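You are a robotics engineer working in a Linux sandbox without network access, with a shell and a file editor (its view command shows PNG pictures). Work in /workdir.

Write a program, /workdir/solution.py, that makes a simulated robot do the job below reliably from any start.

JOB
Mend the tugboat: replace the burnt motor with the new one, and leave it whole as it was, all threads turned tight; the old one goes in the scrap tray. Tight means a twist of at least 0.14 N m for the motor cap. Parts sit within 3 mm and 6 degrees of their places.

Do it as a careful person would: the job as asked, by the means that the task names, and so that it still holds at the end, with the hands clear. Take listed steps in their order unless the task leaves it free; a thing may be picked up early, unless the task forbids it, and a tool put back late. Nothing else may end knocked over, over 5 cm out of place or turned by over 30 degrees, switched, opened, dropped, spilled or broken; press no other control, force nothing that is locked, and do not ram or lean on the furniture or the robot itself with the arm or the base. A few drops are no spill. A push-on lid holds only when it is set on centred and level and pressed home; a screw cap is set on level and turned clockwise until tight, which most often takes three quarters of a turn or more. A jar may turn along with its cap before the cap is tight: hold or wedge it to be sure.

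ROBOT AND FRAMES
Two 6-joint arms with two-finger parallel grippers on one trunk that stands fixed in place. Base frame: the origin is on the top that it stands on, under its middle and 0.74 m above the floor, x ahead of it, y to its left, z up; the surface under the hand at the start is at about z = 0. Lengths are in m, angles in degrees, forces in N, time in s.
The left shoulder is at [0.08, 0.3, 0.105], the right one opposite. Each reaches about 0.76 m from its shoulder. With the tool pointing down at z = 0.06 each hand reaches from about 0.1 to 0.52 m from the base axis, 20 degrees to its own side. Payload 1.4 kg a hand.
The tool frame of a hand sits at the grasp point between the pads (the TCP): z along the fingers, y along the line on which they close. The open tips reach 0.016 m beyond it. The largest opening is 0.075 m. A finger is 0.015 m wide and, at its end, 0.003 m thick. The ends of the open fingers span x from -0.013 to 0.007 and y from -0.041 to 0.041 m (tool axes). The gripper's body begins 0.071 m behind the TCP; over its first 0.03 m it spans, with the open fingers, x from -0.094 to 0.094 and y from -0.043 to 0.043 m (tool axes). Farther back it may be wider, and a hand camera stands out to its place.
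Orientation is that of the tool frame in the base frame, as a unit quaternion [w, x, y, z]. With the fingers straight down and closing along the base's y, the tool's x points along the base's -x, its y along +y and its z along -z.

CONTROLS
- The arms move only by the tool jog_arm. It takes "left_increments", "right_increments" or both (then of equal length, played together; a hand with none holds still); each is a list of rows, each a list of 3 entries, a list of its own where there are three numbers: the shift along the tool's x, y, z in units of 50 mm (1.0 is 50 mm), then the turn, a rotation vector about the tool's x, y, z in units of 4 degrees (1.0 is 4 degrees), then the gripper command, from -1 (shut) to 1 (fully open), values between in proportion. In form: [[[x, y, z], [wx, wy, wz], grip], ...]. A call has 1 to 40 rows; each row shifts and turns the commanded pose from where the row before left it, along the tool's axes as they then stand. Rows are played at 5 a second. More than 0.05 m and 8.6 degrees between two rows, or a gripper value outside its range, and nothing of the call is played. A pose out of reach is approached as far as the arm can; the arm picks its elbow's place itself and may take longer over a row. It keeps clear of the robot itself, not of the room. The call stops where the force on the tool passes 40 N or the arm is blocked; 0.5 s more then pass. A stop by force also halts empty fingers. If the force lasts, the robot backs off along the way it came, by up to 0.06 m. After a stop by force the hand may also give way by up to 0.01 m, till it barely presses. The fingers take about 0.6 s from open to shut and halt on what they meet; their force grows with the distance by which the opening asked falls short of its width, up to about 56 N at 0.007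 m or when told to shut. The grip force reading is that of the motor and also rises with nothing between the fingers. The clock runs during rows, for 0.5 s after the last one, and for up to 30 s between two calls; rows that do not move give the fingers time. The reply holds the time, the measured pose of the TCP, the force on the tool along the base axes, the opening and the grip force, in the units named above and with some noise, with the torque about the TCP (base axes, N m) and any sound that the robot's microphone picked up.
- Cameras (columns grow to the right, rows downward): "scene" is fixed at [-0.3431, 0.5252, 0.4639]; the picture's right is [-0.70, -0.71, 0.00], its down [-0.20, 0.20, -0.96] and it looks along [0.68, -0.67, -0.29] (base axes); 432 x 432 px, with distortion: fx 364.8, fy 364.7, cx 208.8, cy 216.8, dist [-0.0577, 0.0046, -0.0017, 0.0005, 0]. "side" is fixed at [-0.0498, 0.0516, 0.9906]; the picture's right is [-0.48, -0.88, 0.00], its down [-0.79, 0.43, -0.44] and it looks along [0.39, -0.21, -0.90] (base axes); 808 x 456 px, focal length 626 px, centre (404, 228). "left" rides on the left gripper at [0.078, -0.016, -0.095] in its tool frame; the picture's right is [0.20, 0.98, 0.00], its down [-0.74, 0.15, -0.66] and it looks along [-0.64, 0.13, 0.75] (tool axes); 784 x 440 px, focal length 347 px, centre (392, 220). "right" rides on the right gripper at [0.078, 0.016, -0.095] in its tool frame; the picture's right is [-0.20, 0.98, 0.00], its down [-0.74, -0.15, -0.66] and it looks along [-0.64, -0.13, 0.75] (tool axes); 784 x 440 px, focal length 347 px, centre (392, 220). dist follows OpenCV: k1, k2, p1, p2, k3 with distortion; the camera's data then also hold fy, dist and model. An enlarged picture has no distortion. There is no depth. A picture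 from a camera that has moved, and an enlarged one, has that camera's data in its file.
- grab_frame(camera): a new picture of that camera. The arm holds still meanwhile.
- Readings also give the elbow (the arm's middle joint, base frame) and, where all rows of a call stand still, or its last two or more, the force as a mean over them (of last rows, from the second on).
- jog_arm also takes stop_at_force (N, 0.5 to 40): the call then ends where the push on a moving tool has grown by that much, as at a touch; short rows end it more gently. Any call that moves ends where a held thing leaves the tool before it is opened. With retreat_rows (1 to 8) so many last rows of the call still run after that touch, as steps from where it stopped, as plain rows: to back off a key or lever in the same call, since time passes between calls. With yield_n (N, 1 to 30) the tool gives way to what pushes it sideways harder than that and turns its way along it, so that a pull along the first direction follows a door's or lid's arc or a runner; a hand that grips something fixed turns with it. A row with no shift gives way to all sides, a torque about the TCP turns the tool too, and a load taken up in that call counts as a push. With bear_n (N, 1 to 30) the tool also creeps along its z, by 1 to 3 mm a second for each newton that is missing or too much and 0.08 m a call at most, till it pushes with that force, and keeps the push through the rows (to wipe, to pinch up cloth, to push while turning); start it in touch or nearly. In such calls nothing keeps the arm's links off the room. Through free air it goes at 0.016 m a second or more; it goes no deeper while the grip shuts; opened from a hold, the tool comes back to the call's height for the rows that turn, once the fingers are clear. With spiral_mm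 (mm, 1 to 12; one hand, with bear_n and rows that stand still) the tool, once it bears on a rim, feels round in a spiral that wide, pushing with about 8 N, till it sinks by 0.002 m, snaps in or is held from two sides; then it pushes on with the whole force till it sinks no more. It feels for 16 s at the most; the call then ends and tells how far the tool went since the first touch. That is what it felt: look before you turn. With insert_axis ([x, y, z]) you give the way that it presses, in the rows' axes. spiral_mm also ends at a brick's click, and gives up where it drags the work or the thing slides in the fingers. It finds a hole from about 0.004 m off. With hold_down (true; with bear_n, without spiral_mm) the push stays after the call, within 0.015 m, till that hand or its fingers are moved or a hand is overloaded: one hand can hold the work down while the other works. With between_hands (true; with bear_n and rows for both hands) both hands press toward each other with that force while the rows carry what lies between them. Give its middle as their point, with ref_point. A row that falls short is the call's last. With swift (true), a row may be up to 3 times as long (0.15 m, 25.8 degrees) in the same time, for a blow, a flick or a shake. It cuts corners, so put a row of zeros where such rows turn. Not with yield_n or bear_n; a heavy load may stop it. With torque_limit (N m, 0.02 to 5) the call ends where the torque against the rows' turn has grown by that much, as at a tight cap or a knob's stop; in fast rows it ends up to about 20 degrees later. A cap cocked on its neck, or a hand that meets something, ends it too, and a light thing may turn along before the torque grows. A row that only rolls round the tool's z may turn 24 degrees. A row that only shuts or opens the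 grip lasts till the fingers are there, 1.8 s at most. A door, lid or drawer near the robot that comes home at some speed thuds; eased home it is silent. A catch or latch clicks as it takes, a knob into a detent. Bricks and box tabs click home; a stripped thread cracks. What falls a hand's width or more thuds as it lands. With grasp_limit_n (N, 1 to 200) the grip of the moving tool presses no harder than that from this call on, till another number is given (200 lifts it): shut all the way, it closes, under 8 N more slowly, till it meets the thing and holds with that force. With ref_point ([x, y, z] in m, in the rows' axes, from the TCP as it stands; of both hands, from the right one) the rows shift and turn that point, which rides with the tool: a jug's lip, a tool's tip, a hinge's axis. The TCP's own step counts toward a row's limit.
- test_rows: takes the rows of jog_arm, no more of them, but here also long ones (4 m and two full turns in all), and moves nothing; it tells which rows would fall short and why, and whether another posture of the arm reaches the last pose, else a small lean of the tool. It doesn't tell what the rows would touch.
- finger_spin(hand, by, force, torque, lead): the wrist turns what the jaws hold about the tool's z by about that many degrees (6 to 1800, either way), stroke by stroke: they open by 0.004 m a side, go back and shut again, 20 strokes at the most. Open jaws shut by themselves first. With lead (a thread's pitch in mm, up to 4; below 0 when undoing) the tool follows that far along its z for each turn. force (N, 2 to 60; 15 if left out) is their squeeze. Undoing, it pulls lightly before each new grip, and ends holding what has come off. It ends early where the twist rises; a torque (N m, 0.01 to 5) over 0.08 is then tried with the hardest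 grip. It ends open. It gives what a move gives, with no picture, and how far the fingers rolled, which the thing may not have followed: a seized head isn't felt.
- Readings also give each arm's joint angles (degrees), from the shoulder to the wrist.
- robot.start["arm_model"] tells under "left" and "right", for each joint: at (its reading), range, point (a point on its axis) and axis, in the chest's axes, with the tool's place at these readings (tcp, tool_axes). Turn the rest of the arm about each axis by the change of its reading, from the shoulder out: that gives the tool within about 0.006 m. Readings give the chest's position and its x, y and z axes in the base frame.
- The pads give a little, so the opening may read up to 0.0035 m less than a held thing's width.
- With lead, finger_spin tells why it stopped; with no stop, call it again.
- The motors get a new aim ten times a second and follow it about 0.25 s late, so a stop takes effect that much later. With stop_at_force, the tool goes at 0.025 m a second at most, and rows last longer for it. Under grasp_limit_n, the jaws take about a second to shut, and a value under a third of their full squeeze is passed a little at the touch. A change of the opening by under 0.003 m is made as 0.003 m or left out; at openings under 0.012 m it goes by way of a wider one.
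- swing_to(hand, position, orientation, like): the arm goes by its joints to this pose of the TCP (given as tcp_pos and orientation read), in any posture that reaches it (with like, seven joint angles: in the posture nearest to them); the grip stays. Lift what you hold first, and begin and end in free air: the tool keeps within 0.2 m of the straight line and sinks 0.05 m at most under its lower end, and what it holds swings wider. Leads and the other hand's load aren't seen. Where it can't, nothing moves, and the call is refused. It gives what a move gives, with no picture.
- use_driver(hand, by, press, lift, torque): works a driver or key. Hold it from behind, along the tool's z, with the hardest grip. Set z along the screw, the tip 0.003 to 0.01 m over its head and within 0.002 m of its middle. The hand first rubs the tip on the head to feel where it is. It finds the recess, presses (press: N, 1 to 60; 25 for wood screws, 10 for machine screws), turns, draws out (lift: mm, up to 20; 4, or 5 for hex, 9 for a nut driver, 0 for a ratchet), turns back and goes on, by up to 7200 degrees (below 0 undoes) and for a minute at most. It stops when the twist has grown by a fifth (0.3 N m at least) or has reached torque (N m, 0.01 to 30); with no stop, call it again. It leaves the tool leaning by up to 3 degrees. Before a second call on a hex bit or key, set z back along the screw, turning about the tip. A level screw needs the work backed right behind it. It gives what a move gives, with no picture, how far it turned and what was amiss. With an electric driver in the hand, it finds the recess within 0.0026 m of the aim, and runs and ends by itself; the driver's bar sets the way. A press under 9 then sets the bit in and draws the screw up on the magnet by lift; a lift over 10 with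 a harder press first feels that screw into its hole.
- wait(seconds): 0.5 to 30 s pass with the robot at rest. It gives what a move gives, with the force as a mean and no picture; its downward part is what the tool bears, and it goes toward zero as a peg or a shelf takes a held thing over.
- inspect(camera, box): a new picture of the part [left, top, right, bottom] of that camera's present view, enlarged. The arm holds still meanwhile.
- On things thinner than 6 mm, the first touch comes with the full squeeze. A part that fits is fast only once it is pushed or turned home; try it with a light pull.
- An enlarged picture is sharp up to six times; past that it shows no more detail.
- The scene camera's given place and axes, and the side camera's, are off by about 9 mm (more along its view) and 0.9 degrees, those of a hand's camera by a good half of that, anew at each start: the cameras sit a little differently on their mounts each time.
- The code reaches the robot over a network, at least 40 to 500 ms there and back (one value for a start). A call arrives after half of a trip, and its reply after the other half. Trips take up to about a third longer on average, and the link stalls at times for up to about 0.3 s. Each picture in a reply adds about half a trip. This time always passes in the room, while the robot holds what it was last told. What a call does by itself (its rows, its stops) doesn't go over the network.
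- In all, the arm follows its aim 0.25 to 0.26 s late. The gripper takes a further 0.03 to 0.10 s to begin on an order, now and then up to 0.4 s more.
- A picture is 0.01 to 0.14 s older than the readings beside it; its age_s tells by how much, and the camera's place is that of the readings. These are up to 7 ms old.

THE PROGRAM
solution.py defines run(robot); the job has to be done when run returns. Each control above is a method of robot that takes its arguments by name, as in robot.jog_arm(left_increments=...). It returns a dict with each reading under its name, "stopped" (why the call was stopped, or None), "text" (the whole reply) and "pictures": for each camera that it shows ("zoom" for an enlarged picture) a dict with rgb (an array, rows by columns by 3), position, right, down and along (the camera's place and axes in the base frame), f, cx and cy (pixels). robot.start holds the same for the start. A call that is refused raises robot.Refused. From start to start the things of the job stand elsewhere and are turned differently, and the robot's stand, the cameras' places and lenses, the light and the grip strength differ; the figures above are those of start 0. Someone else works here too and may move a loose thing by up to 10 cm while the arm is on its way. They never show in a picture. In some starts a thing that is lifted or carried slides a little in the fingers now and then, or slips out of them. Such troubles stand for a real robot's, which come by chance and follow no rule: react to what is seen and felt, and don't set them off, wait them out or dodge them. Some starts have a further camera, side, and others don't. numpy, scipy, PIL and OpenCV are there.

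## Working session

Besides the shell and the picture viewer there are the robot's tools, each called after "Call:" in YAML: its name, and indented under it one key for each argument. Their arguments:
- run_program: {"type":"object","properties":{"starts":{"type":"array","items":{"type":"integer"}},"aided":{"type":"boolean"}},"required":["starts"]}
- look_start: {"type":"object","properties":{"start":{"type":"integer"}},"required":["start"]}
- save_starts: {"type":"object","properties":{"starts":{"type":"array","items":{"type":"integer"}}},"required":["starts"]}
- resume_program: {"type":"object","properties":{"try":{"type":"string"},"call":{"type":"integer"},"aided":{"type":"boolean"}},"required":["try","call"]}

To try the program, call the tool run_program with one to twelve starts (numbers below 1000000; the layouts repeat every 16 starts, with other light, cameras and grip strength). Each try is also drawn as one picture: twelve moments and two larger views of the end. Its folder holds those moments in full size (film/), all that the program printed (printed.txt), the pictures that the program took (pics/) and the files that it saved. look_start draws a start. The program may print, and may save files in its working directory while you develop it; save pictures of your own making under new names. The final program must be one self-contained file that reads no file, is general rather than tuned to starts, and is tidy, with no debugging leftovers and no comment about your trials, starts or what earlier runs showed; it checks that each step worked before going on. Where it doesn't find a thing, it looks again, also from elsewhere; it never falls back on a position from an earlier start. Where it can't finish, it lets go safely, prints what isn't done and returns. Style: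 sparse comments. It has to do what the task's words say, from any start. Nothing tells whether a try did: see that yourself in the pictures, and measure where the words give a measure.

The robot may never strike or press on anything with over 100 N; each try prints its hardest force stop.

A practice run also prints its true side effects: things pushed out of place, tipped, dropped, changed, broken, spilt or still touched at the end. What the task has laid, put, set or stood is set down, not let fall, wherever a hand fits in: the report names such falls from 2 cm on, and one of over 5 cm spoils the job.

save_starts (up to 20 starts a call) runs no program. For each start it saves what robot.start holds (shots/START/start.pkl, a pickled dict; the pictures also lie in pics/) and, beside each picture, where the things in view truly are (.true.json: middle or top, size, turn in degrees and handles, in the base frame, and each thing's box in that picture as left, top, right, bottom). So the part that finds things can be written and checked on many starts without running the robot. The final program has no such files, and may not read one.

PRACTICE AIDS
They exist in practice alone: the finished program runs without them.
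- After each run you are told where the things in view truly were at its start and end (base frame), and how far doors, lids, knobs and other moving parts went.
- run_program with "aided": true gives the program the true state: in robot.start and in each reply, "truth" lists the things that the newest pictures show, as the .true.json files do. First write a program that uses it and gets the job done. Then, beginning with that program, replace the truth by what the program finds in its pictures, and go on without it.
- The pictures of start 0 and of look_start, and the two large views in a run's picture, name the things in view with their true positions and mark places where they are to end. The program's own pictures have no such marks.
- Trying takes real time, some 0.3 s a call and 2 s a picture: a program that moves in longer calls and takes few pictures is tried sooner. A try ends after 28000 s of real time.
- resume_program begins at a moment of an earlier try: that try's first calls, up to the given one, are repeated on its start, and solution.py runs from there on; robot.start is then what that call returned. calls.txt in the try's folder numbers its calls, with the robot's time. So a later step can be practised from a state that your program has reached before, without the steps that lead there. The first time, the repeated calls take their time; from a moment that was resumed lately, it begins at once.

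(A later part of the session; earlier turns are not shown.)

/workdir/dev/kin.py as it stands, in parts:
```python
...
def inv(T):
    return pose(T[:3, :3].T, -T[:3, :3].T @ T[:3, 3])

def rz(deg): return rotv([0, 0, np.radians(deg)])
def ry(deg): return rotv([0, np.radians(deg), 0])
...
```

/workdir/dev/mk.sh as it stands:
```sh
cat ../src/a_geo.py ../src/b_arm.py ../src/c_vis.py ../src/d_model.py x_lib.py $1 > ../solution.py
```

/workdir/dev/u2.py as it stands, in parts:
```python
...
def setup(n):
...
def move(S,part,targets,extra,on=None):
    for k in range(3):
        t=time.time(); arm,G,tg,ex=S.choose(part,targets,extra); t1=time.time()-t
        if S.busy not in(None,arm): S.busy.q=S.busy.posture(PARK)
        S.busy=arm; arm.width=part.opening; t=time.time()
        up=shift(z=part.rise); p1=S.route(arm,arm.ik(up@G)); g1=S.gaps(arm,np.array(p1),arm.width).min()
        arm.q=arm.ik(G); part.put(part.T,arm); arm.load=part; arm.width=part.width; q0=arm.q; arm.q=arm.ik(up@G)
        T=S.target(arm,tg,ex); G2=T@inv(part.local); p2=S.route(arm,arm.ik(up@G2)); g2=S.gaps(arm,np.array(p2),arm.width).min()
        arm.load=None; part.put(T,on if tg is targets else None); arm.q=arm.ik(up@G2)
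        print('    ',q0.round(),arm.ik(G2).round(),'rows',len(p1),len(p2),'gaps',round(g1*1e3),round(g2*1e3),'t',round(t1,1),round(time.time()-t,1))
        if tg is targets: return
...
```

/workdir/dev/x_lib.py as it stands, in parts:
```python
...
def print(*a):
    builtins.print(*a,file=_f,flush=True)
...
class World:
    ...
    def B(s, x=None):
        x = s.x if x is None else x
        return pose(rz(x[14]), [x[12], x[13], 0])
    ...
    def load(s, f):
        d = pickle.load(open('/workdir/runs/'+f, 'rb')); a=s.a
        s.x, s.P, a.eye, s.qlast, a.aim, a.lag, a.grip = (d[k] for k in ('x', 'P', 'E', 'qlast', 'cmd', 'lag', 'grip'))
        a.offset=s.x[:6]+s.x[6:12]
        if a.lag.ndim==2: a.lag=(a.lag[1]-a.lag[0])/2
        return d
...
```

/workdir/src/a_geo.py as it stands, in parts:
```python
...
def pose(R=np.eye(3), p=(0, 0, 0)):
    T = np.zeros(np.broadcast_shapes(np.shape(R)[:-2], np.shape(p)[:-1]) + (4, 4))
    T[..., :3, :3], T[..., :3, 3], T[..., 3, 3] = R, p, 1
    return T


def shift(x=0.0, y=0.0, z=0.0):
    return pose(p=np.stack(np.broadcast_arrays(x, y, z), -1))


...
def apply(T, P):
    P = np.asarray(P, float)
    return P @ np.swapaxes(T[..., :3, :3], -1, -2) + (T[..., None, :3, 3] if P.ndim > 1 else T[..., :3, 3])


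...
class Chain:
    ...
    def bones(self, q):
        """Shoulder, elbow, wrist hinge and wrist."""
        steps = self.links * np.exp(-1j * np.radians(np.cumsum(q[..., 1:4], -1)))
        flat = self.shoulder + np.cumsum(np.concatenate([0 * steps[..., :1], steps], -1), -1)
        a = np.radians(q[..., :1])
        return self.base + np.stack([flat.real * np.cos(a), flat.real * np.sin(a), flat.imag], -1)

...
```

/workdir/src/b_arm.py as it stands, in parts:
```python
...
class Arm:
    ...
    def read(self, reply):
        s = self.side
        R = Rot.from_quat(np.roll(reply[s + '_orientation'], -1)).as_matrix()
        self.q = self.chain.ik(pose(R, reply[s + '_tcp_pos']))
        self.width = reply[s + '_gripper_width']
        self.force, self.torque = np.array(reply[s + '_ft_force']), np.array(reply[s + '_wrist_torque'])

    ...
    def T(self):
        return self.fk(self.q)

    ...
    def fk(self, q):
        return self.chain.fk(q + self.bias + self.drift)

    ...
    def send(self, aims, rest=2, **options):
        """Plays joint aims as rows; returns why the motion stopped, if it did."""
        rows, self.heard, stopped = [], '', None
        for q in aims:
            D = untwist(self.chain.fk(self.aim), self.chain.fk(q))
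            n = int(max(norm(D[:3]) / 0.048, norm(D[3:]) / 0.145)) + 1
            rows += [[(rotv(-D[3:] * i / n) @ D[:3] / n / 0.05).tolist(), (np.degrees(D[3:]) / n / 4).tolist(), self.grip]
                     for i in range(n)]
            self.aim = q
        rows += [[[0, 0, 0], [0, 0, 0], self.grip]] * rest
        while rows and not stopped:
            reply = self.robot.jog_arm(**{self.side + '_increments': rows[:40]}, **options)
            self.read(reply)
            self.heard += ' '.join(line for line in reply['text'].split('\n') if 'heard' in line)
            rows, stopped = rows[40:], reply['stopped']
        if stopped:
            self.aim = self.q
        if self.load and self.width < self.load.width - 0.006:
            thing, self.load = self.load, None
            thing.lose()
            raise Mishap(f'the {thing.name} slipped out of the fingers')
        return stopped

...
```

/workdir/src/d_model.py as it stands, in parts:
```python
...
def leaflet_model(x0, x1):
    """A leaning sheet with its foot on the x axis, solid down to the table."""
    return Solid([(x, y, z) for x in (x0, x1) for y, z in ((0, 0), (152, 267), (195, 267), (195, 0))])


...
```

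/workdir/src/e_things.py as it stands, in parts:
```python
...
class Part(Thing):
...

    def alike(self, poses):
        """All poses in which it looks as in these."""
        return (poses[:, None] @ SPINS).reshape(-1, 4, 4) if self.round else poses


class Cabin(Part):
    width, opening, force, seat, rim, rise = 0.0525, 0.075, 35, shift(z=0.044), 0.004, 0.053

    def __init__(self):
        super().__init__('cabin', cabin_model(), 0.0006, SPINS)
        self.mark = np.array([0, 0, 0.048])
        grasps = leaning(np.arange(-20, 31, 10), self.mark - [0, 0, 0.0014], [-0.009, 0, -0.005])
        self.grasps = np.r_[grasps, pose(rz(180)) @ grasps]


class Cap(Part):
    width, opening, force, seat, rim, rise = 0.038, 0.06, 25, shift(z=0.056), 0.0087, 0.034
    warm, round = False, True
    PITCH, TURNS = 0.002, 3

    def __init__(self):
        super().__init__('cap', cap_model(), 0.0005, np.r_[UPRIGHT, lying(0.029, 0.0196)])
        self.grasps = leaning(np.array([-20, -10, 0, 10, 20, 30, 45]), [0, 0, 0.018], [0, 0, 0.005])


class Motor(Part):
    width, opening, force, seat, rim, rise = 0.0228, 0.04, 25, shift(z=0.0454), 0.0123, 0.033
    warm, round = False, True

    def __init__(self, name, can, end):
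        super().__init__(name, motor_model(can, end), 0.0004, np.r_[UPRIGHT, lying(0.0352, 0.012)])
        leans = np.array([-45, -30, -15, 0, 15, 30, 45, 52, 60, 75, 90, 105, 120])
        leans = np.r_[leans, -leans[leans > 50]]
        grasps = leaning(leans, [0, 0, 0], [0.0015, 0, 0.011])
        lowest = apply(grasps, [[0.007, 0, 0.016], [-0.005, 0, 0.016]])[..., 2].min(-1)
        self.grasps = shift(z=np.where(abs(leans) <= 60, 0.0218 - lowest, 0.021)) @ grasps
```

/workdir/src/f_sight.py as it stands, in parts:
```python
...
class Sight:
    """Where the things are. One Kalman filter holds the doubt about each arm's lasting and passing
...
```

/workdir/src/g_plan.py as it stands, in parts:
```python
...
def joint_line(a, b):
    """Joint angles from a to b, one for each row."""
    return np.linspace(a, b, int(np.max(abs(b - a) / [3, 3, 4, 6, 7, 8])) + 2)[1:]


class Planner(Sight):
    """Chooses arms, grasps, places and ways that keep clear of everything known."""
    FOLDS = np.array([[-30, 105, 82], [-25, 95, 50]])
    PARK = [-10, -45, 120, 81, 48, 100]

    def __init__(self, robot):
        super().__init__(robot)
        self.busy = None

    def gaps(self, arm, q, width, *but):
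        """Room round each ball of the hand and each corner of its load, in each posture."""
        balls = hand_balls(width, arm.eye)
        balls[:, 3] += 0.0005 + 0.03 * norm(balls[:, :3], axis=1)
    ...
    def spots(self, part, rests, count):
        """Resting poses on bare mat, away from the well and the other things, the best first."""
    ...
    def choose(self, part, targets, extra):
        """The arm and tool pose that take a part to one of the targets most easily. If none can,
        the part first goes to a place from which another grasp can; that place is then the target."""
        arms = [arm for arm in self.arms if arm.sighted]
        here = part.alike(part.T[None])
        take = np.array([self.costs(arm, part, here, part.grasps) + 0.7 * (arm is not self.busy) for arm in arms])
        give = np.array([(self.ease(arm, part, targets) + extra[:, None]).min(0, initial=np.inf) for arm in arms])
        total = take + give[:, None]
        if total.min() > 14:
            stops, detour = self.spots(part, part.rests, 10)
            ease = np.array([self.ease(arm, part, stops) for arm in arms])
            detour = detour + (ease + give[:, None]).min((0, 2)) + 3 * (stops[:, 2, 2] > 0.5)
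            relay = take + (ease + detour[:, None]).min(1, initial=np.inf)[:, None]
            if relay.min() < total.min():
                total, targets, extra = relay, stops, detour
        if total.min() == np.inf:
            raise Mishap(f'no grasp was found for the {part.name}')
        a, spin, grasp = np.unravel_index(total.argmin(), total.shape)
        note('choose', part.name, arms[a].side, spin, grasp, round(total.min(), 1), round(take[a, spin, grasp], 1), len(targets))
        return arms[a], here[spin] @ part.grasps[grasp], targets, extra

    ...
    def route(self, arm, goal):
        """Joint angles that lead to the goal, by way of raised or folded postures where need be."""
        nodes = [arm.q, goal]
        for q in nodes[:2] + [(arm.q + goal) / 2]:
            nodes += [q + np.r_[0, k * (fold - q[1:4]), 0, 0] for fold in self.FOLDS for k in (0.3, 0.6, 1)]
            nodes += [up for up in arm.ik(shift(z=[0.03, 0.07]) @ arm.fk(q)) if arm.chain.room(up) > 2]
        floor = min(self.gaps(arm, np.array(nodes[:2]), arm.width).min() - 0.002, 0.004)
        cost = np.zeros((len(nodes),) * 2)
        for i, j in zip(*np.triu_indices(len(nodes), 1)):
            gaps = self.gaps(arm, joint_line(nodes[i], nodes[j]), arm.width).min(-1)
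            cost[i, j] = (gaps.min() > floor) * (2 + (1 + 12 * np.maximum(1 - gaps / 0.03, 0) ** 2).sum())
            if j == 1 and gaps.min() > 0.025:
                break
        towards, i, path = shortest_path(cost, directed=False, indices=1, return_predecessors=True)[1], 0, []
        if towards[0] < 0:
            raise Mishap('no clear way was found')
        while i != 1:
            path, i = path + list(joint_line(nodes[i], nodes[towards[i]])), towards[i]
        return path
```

```bash
cd /workdir; python3 - <<'E'
s=open('src/d_model.py').read()
s=s.replace("((0, 0), (152, 267), (195, 267), (195, 0))","((14, 0), (14, 24), (152, 267), (195, 267), (195, 0))")
s=s.replace('''"""A leaning sheet with its foot on the x axis, solid down to the table."""''','''"""A leaning sheet with its foot on the x axis, solid down to the table; fingertips may pass its toe."""''')
open('src/d_model.py','w').write(s)
s=open('src/e_things.py').read()
s=s.replace("width, opening, force, seat, rim, rise = 0.0525, 0.075,","opening, force, seat, rim, rise = 0.075,")
s=s.replace("width, opening, force, seat, rim, rise = 0.038, 0.06,","opening, force, seat, rim, rise = 0.06,")
s=s.replace("width, opening, force, seat, rim, rise = 0.0228, 0.04,","opening, force, seat, rim, rise = 0.042,")
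s=s.replace("""        self.grasps = shift(z=np.where(abs(leans) <= 60, 0.0218 - lowest, 0.021)) @ grasps
""","""        by_the_ends = pose(ry(90) @ rz(np.array([-90, 90])), [0, 0, 0.0176]) @ grasps[3]
        self.grasps = np.r_[shift(z=np.where(abs(leans) <= 60, 0.0218 - lowest, 0.021)) @ grasps, by_the_ends]
""")
s=s.replace("""    def alike(self, poses):""","""    def width(self, tool):
        \"\"\"How wide it is between the fingers of a tool at this pose.\"\"\"
        return np.ptp(apply(inv(tool) @ self.T, np.concatenate([s.v for s in self.model]))[:, 1])

    def alike(self, poses):""")
open('src/e_things.py','w').write(s)
s=open('src/b_arm.py').read()
s=s.replace("self.width < self.load.width - 0.006","self.width < self.load.width(self.T) - 0.008")
open('src/b_arm.py','w').write(s)
s=open('dev/u2.py').read()
s=s.replace("arm.width=part.width;","arm.width=part.width(G);")
open('dev/u2.py','w').write(s)
E
python3 dev/u2.py 7 0 1 2 3 5 6 8 9 10 11 12 13 14 15 > /tmp/o.txt; grep -v target /tmp/o.txt | awk '/^choose/{printf "%s |", $0; next} {print}' | sed 's/choose //; s/  */ /g; s/rows.*gaps/g/; s/ t [0-9. ]*$//' | cut -c1-150
```

```text
== start 7
cabin left 0 0 1.5 1.2 120 | [-45. 11. 102. 53. 104. 43.] [-13. 0. 124. 36. 96. 16.] g 23 19
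stroke 3.6 left -10.0 [305 500]
cap left 3 0 1.3 0.6 10 | [-48. 9. 105. 46. 89. -3.] [-74. 7. 121. 33. 95. 15.] g 11 18
burnt motor right 9 2 1.8 1.5 1 | [55. 27. 79. 59. 93. 10.] [ 43. -11. 133. 45. 97. 27.] g 18 19
new motor right 1 19 5.6 2.4 250 | [ 45. 43. 67. 59. 79. -45.] [ 75. 26. 97. 41. 64. -57.] g 10 11
new motor left 23 6 3.3 2.0 1 | [-37. -11. 144. 55. 134. 101.] [-74. 15. 116. 48. 45. 91.] g 22 14
cap left 4 0 1.3 0.7 1 | [-75. 7. 121. 32. 90. 0.] [-48. 9. 105. 46. 89. -3.] g 12 10
cabin left 0 0 0.8 0.3 1 | [-13. 0. 124. 36. 96. 16.] [-45. 11. 102. 53. 104. 43.] g 24 19
== start 0
cabin right 0 6 1.6 1.3 72 | [ 26. -3. 117. 58. 72. -62.] [ 59. -15. 137. 44. 76. -44.] g 25 23
stroke 3.6 right -10.0 [ 20 215]
cap right 9 0 1.3 0.6 8 | [ 30. -7. 122. 46. 85. -14.] [-11. 1. 127. 32. 92. 4.] g 11 23
burnt motor right 9 2 1.1 0.7 1 | [ 30. -3. 116. 52. 86. -14.] [-15. -25. 142. 50. 97. 29.] g 18 23
new motor right 0 9 4.5 0.8 250 | [48. 28. 92. 45. 92. 7.] [ 58. 25. 96. 48. 100. 42.] g 21 32
new motor right 0 6 3.0 1.1 1 | [ 70. 10. 125. 15. 125. 45.] [ -2. 13. 120. 64. 48. 66.] g 20 14
cap right 10 0 1.3 0.7 1 | [-11. 2. 127. 32. 86. -11.] [ 30. -7. 122. 46. 85. -14.] g 12 10
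cabin right 0 6 0.9 0.3 1 | [ 59. -15. 137. 44. 76. -44.] [ 26. -3. 117. 58. 72. -62.] g 18 23
== start 1
cabin right 0 6 1.5 1.2 168 | [ 35. 1. 112. 55. 74. -53.] [ -0. -1. 125. 38. 80. -29.] g 25 25
stroke 3.6 right -10.0 [ 30 225]
cap right 9 0 1.4 0.6 10 | [ 38. -1. 116. 45. 88. -6.] [53. 35. 82. 45. 98. 22.] g 11 22
burnt motor right 9 2 1.1 0.7 1 | [ 39. 3. 110. 52. 88. -6.] [ 55. -10. 132. 44. 96. 22.] g 18 24
new motor right 0 7 4.2 1.3 1 | [ 88. -6. 139. 20. 118. 43.] [ 69. 28. 105. 74. 136. -54.] g 7 14
cap right 9 0 1.4 0.8 1 | [53. 35. 82. 45. 98. 22.] [ 38. -1. 116. 45. 88. -6.] g 11 10
cabin right 0 6 0.8 0.3 1 | [ -0. -1. 125. 38. 80. -29.] [ 35. 1. 112. 55. 74. -53.] g 22 25
== start 2
cabin left 0 0 2.5 1.2 72 | [-47. -19. 130. 49. 89. -2.] [-73. 3. 121. 36. 86. -12.] g 25 21
stroke 3.6 left -10.0 [260 455]
cap left 0 1 1.8 0.6 7 | [-47. -8. 122. 56. 90. -2.] [-41. 30. 89. 53. 96. 33.] g 12 17
burnt motor left 0 2 1.1 0.7 1 | [-47. -13. 125. 54. 89. -2.] [-56. 31. 83. 54. 98. 34.] g 18 23
new motor left 21 2 1.0 0.3 1 | [-87. -18. 138. 48. 80. -41.] [-47. -13. 125. 54. 89. -2.] g 18 14
cap left 23 1 1.6 1.0 1 | [-42. 30. 89. 54. 97. 48.] [-48. -8. 122. 57. 92. 12.] g 11 10
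cabin left 0 0 0.8 0.3 1 | [-73. 3. 121. 36. 86. -12.] [-47. -19. 130. 49. 89. -2.] g 23 21
== start 3
cabin left 0 0 1.6 1.4 120 | [-29. 23. 86. 61. 107. 59.] [ -1. 21. 98. 46. 104. 42.] g 25 20
stroke 3.7 left -20.0 [320 515]
cap left 3 0 1.4 0.6 10 | [-31. 19. 93. 49. 95. 13.] [ -3. -5. 133. 35. 79. -32.] g 11 20
burnt motor left 4 1 1.2 0.7 1 | [-32. 10. 106. 35. 89. -2.] [-57. 29. 89. 33. 84. -11.] g 18 22
new motor left 1 1 1.3 0.6 1 | [-52. 19. 103. 46. 63. -64.] [-38. 16. 97. 48. 67. -49.] g 16 6
cap left 3 0 1.4 0.8 1 | [ -3. -5. 133. 35. 79. -32.] [-32. 19. 93. 48. 89. -2.] g 11 10
cabin left 0 0 1.0 0.3 1 | [ -1. 21. 98. 46. 104. 42.] [-29. 23. 86. 61. 107. 59.] g 19 20
== start 5
cabin left 0 0 1.5 1.3 96 | [-40. 19. 91. 57. 105. 49.] [-12. -2. 126. 39. 101. 31.] g 20 19
stroke 3.7 left -20.0 [310 505]
cap left 3 0 1.3 0.6 9 | [-42. 17. 96. 48. 91. 3.] [-68. 16. 110. 34. 92. 6.] g 11 19
burnt motor left 4 1 1.7 0.7 1 | [-44. 8. 108. 35. 83. -12.] [-60. 38. 74. 46. 111. 41.] g 18 6
new motor left 21 2 1.0 0.3 1 |TROUBLE no clear way was found
== start 6
cabin right 0 6 1.5 1.2 72 | [ 48. 15. 97. 53. 77. -40.] [ 72. 14. 108. 41. 79. -31.] g 25 18
stroke 3.7 right -20.0 [ 45 240]
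cap right 9 0 1.3 0.6 8 | [51. 14. 99. 47. 92. 6.] [ 66. -10. 137. 37. 78. -37.] g 11 26
burnt motor right 9 2 1.1 0.7 1 | [51. 18. 92. 55. 91. 6.] [ 32. -18. 138. 48. 98. 32.] g 18 23
new motor right 7 1 1.6 0.8 1 | [ 59. 51. 52. 55. 69. -42.] [ 47. 6. 109. 38. 77. -25.] g 12 9
cap right 9 0 1.3 0.8 1 | [ 66. -10. 137. 37. 78. -37.] [50. 14. 99. 47. 87. -9.] g 11 10
cabin right 0 6 0.9 0.3 1 | [ 72. 14. 108. 41. 79. -31.] [ 48. 15. 97. 53. 77. -40.] g 18 18
== start 8
cabin left 0 0 1.5 1.2 96 | [-52. 3. 111. 50. 102. 36.] [-15. -11. 134. 37. 95. 14.] g 24 24
stroke 3.6 left -10.0 [300 495]
cap left 3 0 1.5 0.6 10 | [-55. 2. 113. 45. 87. -9.] [-58. 46. 63. 54. 101. 31.] g 11 25
burnt motor left 5 0 1.7 0.9 1 |TROUBLE no clear way was found
== start 9
cabin left 0 0 1.5 1.3 96 | [-40. 19. 91. 57. 105. 49.] [-62. 10. 113. 39. 99. 26.] g 20 20
stroke 3.7 left -20.0 [310 505]
cap left 3 0 1.5 0.6 10 | [-42. 17. 96. 47. 91. 3.] [-12. 16. 110. 34. 86. -11.] g 11 17
burnt motor left 4 1 1.7 0.7 1 | [-44. 8. 108. 35. 83. -12.] [-60. 38. 74. 46. 111. 41.] g 18 6
new motor left 20 1 1.2 0.5 1 | [-33. -13. 138. 28. 103. 24.] [-40. 8. 107. 36. 100. 18.] g 5 14
cap left 22 0 1.5 0.9 1 | [ -9. 20. 104. 48. 108. 65.] [-41. 18. 94. 51. 101. 33.] g 12 10
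cabin left 0 0 0.9 0.3 1 | [-62. 10. 113. 39. 99. 26.] [-40. 19. 91. 57. 105. 49.] g 19 20
== start 10
cabin left 0 0 1.6 1.3 72 | [-40. 19. 91. 57. 105. 49.] [-62. 10. 113. 39. 99. 26.] g 20 20
stroke 3.7 left -20.0 [310 505]
cap left 3 0 1.4 0.6 8 | [-42. 17. 96. 48. 91. 3.] [-47. -14. 139. 43. 107. 56.] g 11 20
burnt motor left 4 1 1.7 0.7 1 | [-44. 8. 108. 35. 83. -12.] [-60. 38. 74. 46. 111. 41.] g 18 6
new motor left 12 14 2.8 1.7 1 | [ 5. 19. 118. 49. 119. -78.] [-55. -5. 137. -6. 56. -22.] g 9 14
cap left 3 0 1.4 0.8 1 | [-47. -14. 139. 43. 107. 56.] [-41. 17. 95. 49. 96. 18.] g 11 10
cabin left 0 0 0.9 0.3 1 | [-62. 10. 113. 39. 99. 26.] [-40. 19. 91. 57. 105. 49.] g 19 20
== start 11
cabin right 0 6 1.8 1.5 72 | [ 38. 33. 72. 63. 74. -50.] [ 59. 21. 99. 41. 85. -15.] g 25 25
stroke 4.2 right -20.0 [ 45 215]
cap right 9 0 1.4 0.6 7 | [41. 30. 78. 53. 88. -4.] [ 48. 1. 127. 37. 77. -40.] g 11 21
burnt motor right 8 1 1.1 0.8 1 | [42. 20. 92. 38. 96. 10.] [ 28. -8. 132. 33. 110. 39.] g 18 23
new motor right 5 1 1.3 0.6 1 | [ 54. 52. 52. 48. 80. -18.] [ 37. 23. 87. 45. 72. -34.] g 18 14
cap right 8 0 1.4 0.7 1 | [ 49. 0. 128. 34. 81. -25.] [41. 30. 78. 53. 88. -4.] g 12 10
cabin right 0 6 1.1 0.3 1 | [ 59. 21. 99. 41. 85. -15.] [ 38. 33. 72. 63. 74. -50.] g 20 25
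== start 12
cabin left 0 0 1.6 1.4 96 | [-29. 23. 86. 61. 107. 59.] [ -1. 18. 103. 44. 104. 42.] g 25 20
stroke 3.7 left -20.0 [320 515]
cap left 3 0 1.4 0.6 10 | [-31. 19. 93. 49. 95. 13.] [-29. -12. 138. 44. 107. 60.] g 11 20
burnt motor left 4 1 1.2 0.7 1 | [-32. 10. 106. 35. 89. -2.] [-57. 29. 89. 32. 84. -11.] g 18 22
new motor left 20 2 1.0 0.2 1 | [-62. 11. 112. 42. 90. -2.] [-32. 23. 85. 57. 93. 13.] g 18 14
cap left 3 0 1.4 0.8 1 | [-29. -12. 138. 44. 107. 60.] [-31. 20. 91. 51. 100. 28.] g 11 10
cabin left 0 0 1.0 0.3 1 | [ -1. 18. 103. 44. 104. 42.] [-29. 23. 86. 61. 107. 59.] g 20 20
== start 13
cabin left 0 0 1.6 1.4 48 | [-29. 23. 86. 61. 107. 59.] [ -2. 13. 109. 40. 99. 27.] g 25 19
stroke 3.7 left -20.0 [320 515]
cap left 3 0 1.9 0.6 7 | [-31. 19. 93. 49. 95. 13.] [-61. 17. 108. 35. 85. -15.] g 11 19
burnt motor left 4 1 1.2 0.7 1 | [-32. 10. 106. 35. 89. -2.] [-57. 29. 89. 32. 84. -11.] g 18 22
new motor left 23 20 4.2 1.0 250 | [-37. 9. 118. 44. 102. 50.] [-39. -12. 139. 40. 84. -23.] g 13 28
new motor left 0 6 2.6 1.3 1 | [ -9. -7. 140. 53. 135. 98.] [-55. 22. 107. 46. 45. 97.] g 20 14
cap left 3 0 1.3 0.7 1 | [-61. 17. 108. 35. 85. -15.] [-32. 19. 93. 48. 89. -2.] g 11 10
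cabin left 0 0 1.0 0.3 1 | [ -2. 13. 109. 40. 99. 27.] [-29. 23. 86. 61. 107. 59.] g 19 19
== start 14
cabin right 0 6 1.6 1.2 72 | [ 35. 1. 112. 55. 74. -53.] [ 56. 32. 84. 46. 84. -18.] g 25 20
stroke 3.6 right -10.0 [ 30 225]
cap right 9 0 1.4 0.6 9 | [ 38. -1. 116. 45. 88. -6.] [ 5. 4. 124. 32. 92. 5.] g 11 26
burnt motor right 9 2 1.1 0.7 1 | [ 39. 3. 110. 52. 88. -6.] [ 2. -26. 143. 51. 98. 31.] g 18 21
new motor right 0 19 4.5 1.4 250 | [ 54. -1. 130. 51. 90. -47.] [ 73. -9. 136. 40. 97. 27.] g 8 17
new motor right 23 7 2.5 1.1 1 | [ 51. -10. 140. 46. 52. -83.] [ 72. 3. 136. 37. 142. -95.] g 8 14
cap right 14 0 1.4 0.8 1 | [ 2. 10. 117. 47. 71. -72.] [ 37. 0. 114. 49. 78. -37.] g 12 10
cabin right 0 6 0.9 0.3 1 | [ 56. 32. 84. 46. 84. -18.] [ 35. 1. 112. 55. 74. -53.] g 20 20
== start 15
cabin left 0 0 1.6 1.4 96 | [-29. 23. 86. 61. 107. 59.] [ -1. 21. 98. 46. 104. 42.] g 25 20
stroke 3.7 left -20.0 [320 515]
cap left 3 0 1.4 0.6 9 | [-31. 19. 93. 49. 95. 13.] [ -3. -5. 133. 35. 79. -32.] g 11 20
burnt motor left 4 1 1.2 0.7 1 | [-32. 10. 106. 35. 89. -2.] [-57. 29. 89. 32. 84. -11.] g 18 22
new motor left 21 2 1.0 0.3 1 | [-48. 11. 112. 42. 89. -3.] [-32. 23. 85. 57. 93. 13.] g 18 14
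cap left 3 0 1.4 0.8 1 | [ -3. -5. 133. 35. 79. -32.] [-32. 19. 93. 48. 89. -2.] g 11 10
cabin left 0 0 1.0 0.3 1 | [ -1. 21. 98. 46. 104. 42.] [-29. 23. 86. 61. 107. 59.] g 19 20
```

```bash
cd /workdir; cat > /tmp/t.py <<'E'
__name__='x'
exec(open('/workdir/dev/u2.py').read())
R=Planner.route
def route(s,arm,goal):
    try: return R(s,arm,goal)
    except Mishap:
        for q in(arm.q,goal):
            g=s.gaps(arm,q[None],arm.width)[0]; print(q,g.min(),g.argmin(),arm.load, arm.fk(q)[:3,3])
        print(s.cabin.place,s.cap.place); print(s.gaps(arm,joint_line(arm.q,goal),arm.width).min(-1)*1e3)
        for fold in s.FOLDS:
            for q in(arm.q,goal):
                g=s.gaps(arm,joint_line(q,np.r_[q[0],fold,q[4:]]),arm.width); print(g.min(-1)*1e3,g.argmin(-1))
        raise
Planner.route=route; QUIET=True
for n in(5,8):
    S=setup(n); z=np.zeros(1); B=S.boat.T
    try:
        move(S,S.cabin,*S.spots(S.cabin,SPINS,10)); move(S,S.cap,*S.spots(S.cap,UPRIGHT,10))
        move(S,S.old,(S.tray.T@shift(z=.004))[None],z); move(S,S.new,(B@Motor.seat)[None],z,S.boat)
    except Trouble as e: print('TROUBLE',e)
E
python3 /tmp/t.py
```

```text
     [-40.  19.  91.  57. 105.  49.] [-12.  -2. 126.  39. 101.  31.] rows 22 13 gaps 20 19 t 0.3 1.6
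     [-42.  17.  96.  48.  91.   3.] [-68.  16. 110.  34.  92.   6.] rows 12 10 gaps 11 19 t 0.5 2.1
     [-44.   8. 108.  35.  83. -12.] [-60.  38.  74.  46. 111.  41.] rows 10 13 gaps 18 6 t 0.1 2.1
[-59.97  37.02  67.86  52.92 110.72  40.93] 0.008148806010031722 54 None [ 0.28 -0.14  0.08]
[-74.4  -18.28 131.03  54.12  82.7  -28.56] 0.018409550675220605 0 None [0.12 0.1  0.07]
[0.34 0.23 0.04] [ 0.2  -0.04  0.01]
[ 3.53  0.95  0.61  1.47  4.33  9.6  16.96 26.02 36.44 47.95 51.27 50.14 51.73 53.33 37.83 33.31 28.99 24.02 18.41]
[ -4.35 -13.42 -18.65 -20.02 -15.9  -14.53  -8.04   0.03  10.29  20.97  32.3   44.79  58.01  71.69  85.64  99.72 108.02 100.6   93.23  85.93  78.73  71.64  64.7 ] [54 54 55 55 25 26 26 27 27 28 28 28 28 28 28 28 64 64 64 64 64 64 64]
[39.63 60.93 72.21 75.19 77.28 78.46 78.71] [ 1  1 64 64 64 64 64]
[ -8.42 -22.67 -31.99 -34.53 -40.25 -34.38 -21.31  -5.72   9.93  25.44  33.72  40.34  46.84  54.5   63.75  74.17  85.43  97.25 109.44 121.85 134.35] [54 54 54 25 25 25 25 26 26 12  7  7  3  3  3  3  3  3  3  3  3]
[37.24 57.88 74.49 79.03 79.46 77.17 76.48 77.24 79.26 82.39] [ 1  1 18 18 64 64 64 64 64 64]
TROUBLE no clear way was found
     [-52.   3. 111.  50. 102.  36.] [-15. -11. 134.  37.  95.  14.] rows 21 14 gaps 24 24 t 0.2 1.5
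     [-55.   2. 113.  45.  87.  -9.] [-58.  46.  63.  54. 101.  31.] rows 14 17 gaps 11 25 t 0.8 2.0
[-67.7  -11.56 123.35  37.    55.77 -42.87] 0.013700000000000032 81 <x.Motor object at 0x7f378c9ff110> [0.24 0.04 0.12]
[-84.82  21.98  96.    32.08  54.69 -45.09] 0.01088034386768817 55 <x.Motor object at 0x7f378c9ff110> [ 0.17 -0.14  0.08]
[0.3  0.23 0.04] [ 0.32 -0.12  0.01]
[13.65 12.98 19.49 20.48 17.95 15.63  9.69  0.65 -3.81 -2.5   4.38 10.88]
[ 29.79  45.65  61.14  76.14  90.54 104.21  96.75  87.53] [81 81 81 81 81 81 64 64]
[  2.37  -1.64  -6.54  -7.85  -3.49  -2.89  -2.65   1.41   8.86  18.96  30.97  44.36  58.75  73.88  89.58 105.71 100.86  91.19] [55 55 24 24 24 64 64 64 64 64 64 64 64 64 64 64 64 64]
[ 41.19  69.52  82.03  88.03  93.92  99.65 105.25 110.84] [83 83 64 64 64 64 64 64]
[ -4.57 -16.27 -25.86 -26.42 -15.51   1.68  18.41  23.06  21.42  20.72  21.25  23.25  26.83  32.03  38.77  46.9 ] [55 25 24 24 24 24 10 64 64 64 64 64 64 64 64 64]
TROUBLE no clear way was found
```

```bash
cd /workdir; python3 - <<'E'
s=open('src/g_plan.py').read()
s=s.replace("""            nodes += [q + np.r_[0, k * (fold - q[1:4]), 0, 0] for fold in self.FOLDS for k in (0.3, 0.6, 1)]
""","""            nodes += [q + np.r_[0, k * (self.FOLDED - q[1:4]), 0, 0] for k in (0.3, 0.6, 1)]
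            nodes += [q - [0, lift, 0, 0, 0, 0] for lift in (6, 13, 25) if q[1] - lift > -50]
""")
s=s.replace("""    FOLDS = np.array([[-30, 105, 82], [-25, 95, 50]])
    PARK = [-10, -45, 120, 81, 48, 100]
""","""    FOLDED, PARK = [-30, 105, 82], [-10, -45, 120, 81, 48, 100]
""").replace("0.7 * (arm is not","0.3 * (arm is not")
open('src/g_plan.py','w').write(s)
E
python3 dev/u2.py 5 8 7 > /tmp/o.txt; FLIP=-90 python3 dev/u2.py 0 1 7 10 13 14 >> /tmp/o.txt; grep -v target /tmp/o.txt | awk '/^choose/{printf "%s |", $0; next} {print}' | sed 's/choose //; s/  */ /g; s/rows//; s/ t [0-9. ]*$//' | cut -c1-150 | grep -E "start|motor|TROU"
python3 - <<'E'
exec(open('/workdir/dev/dbg.py').read())
S=Sight(type('F',(),dict(start=pickle.load(open('/workdir/shots/1/start.pkl','rb')))))
a=S.arms[0]
for q in ([0,-30,105,82,90,0],[6,-20,104,81,46,106],[-18,-32,111,81,48,100],[28,-20,104,81,46,106],[10,5,85,75,46,106],[-10,-45,120,81,48,100]):
    T=a.chain.fk(np.array(q,float)); c=T@a.eye; d=c[:3,:3]@[0,-100/347,1]; print(q,T[:3,3],c[:3,3],c[:3,3]-d*c[2,3]/d[2],a.chain.bones(np.array(q,float))[1:].ravel())
E
```

```text
== start 5
burnt motor right 10 1 1.4 1.1 1 | [ 49. 20. 92. 38. 84. -10.] [ 43. -13. 136. 34. 110. 39.]  22 15 gaps 18 24
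new motor right 6 1 1.0 0.3 1 | [ 81. 15. 110. 25. 86. -8.] [ 52. 21. 91. 40. 101. 19.]  14 19 gaps 18 14
== start 8
burnt motor right 9 2 1.4 1.1 1 | [61. 21. 88. 57. 94. 16.] [ 53. -19. 138. 49. 99. 37.]  24 17 gaps 18 24
new motor left 2 4 2.0 1.1 1 | [-68. 3. 126. 49. 105. -98.] [-38. 6. 112. 60. 105. -98.]  26 10 gaps 18 14
== start 7
burnt motor right 9 2 1.4 1.1 1 | [55. 27. 79. 59. 93. 10.] [ 43. -11. 133. 45. 97. 27.]  25 17 gaps 18 24
new motor right 1 19 5.6 2.4 250 | [ 45. 43. 67. 59. 79. -45.] [ 75. 26. 97. 41. 64. -57.]  20 31 gaps 10 11
new motor left 23 6 2.9 1.6 1 | [-37. -11. 144. 55. 134. 101.] [-74. 15. 116. 48. 45. 91.]  26 16 gaps 22 14
== start 0
burnt motor right 9 2 1.1 0.7 1 | [ 30. -3. 116. 52. 86. -14.] [-15. -25. 142. 50. 97. 29.]  16 16 gaps 18 23
new motor right 12 17 4.4 0.8 250 | [48. 30. 89. 46. 92. 6.] [57. 25. 96. 44. 89. -3.]  22 4 gaps 21 33
new motor left 12 14 3.2 2.0 1 | [-28. 20. 117. 45. 120. -88.] [-49. 36. 79. 35. 145. 56.]  21 18 gaps 19 10
== start 1
burnt motor right 9 2 1.1 0.7 1 | [ 39. 3. 110. 52. 88. -6.] [ 55. -10. 132. 44. 96. 22.]  12 10 gaps 18 24
new motor left 0 6 3.4 1.5 1 | [-56. 9. 124. 43. 135. 85.] [-41. 48. 65. 71. 135. -84.]  24 23 gaps 20 14
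== start 7
burnt motor right 9 2 1.4 1.1 1 | [55. 27. 79. 59. 93. 10.] [ 43. -11. 133. 45. 97. 27.]  25 17 gaps 18 24
new motor right 23 20 5.6 2.4 250 | [ 45. 43. 67. 59. 79. -45.] [ 77. 20. 107. 26. 77. -24.]  20 30 gaps 10 22
new motor right 1 6 2.5 1.2 1 |TROUBLE no clear way was found
== start 10
burnt motor right 10 1 1.4 1.1 1 | [ 49. 20. 92. 38. 84. -10.] [ 43. -13. 136. 34. 110. 39.]  22 15 gaps 18 24
new motor left 0 10 4.8 1.1 250 | [-14. 12. 115. 53. 90. -98.] [ -5. 13. 114. 53. 90. -50.]  19 6 gaps 22 25
new motor left 0 6 3.1 1.3 1 | [-33. -2. 136. 34. 46. -73.] [-18. 21. 109. 47. 135. -95.]  11 19 gaps 10 14
== start 13
burnt motor left 4 1 1.2 0.7 1 | [-32. 10. 106. 35. 89. -2.] [-57. 29. 89. 32. 84. -11.]  11 11 gaps 18 22
new motor left 0 6 2.4 1.1 1 | [-55. -8. 143. 16. 54. -47.] [-55. 22. 107. 46. 45. 97.]  16 18 gaps 20 14
== start 14
burnt motor right 9 2 1.1 0.7 1 | [ 39. 3. 110. 52. 88. -6.] [ 2. -26. 143. 51. 98. 31.]  12 15 gaps 18 24
new motor right 0 7 2.5 1.1 1 | [ 64. -32. 155. 32. 119. 46.] [ 72. 3. 136. 37. 142. -95.]  22 23 gaps 20 14
[0, -30, 105, 82, 90, 0] [ 0.22 -0.3   0.22] [ 0.11 -0.28  0.27] [ 0.41 -0.32  0.  ] [-0.05 -0.3   0.33  0.17 -0.3   0.46  0.2  -0.3   0.39]
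[6, -20, 104, 81, 46, 106] [ 0.26 -0.13  0.28] [ 0.27 -0.15  0.41] [ 0.28  0.01 -0.  ] [-0.01 -0.31  0.35  0.23 -0.28  0.44  0.25 -0.28  0.37]
[-18, -32, 111, 81, 48, 100] [ 0.27 -0.22  0.28] [ 0.26 -0.22  0.4 ] [ 0.37 -0.12  0.  ] [-0.05 -0.26  0.33  0.16 -0.33  0.43  0.19 -0.34  0.37]
[28, -20, 104, 81, 46, 106] [ 0.19 -0.07  0.28] [ 0.2  -0.08  0.41] [ 0.14  0.07 -0.  ] [-0.   -0.33  0.35  0.21 -0.22  0.44  0.22 -0.21  0.37]
[10, 5, 85, 75, 46, 106] [ 0.37 -0.1   0.27] [ 0.38 -0.11  0.4 ] [0.37 0.04 0.  ] [ 0.1  -0.29  0.37  0.34 -0.25  0.43  0.36 -0.25  0.36]
[-10, -45, 120, 81, 48, 100] [ 0.21 -0.18  0.26] [ 0.19 -0.19  0.38] [ 0.31 -0.07  0.  ] [-0.1  -0.27  0.29  0.11 -0.31  0.41  0.14 -0.31  0.35]
```

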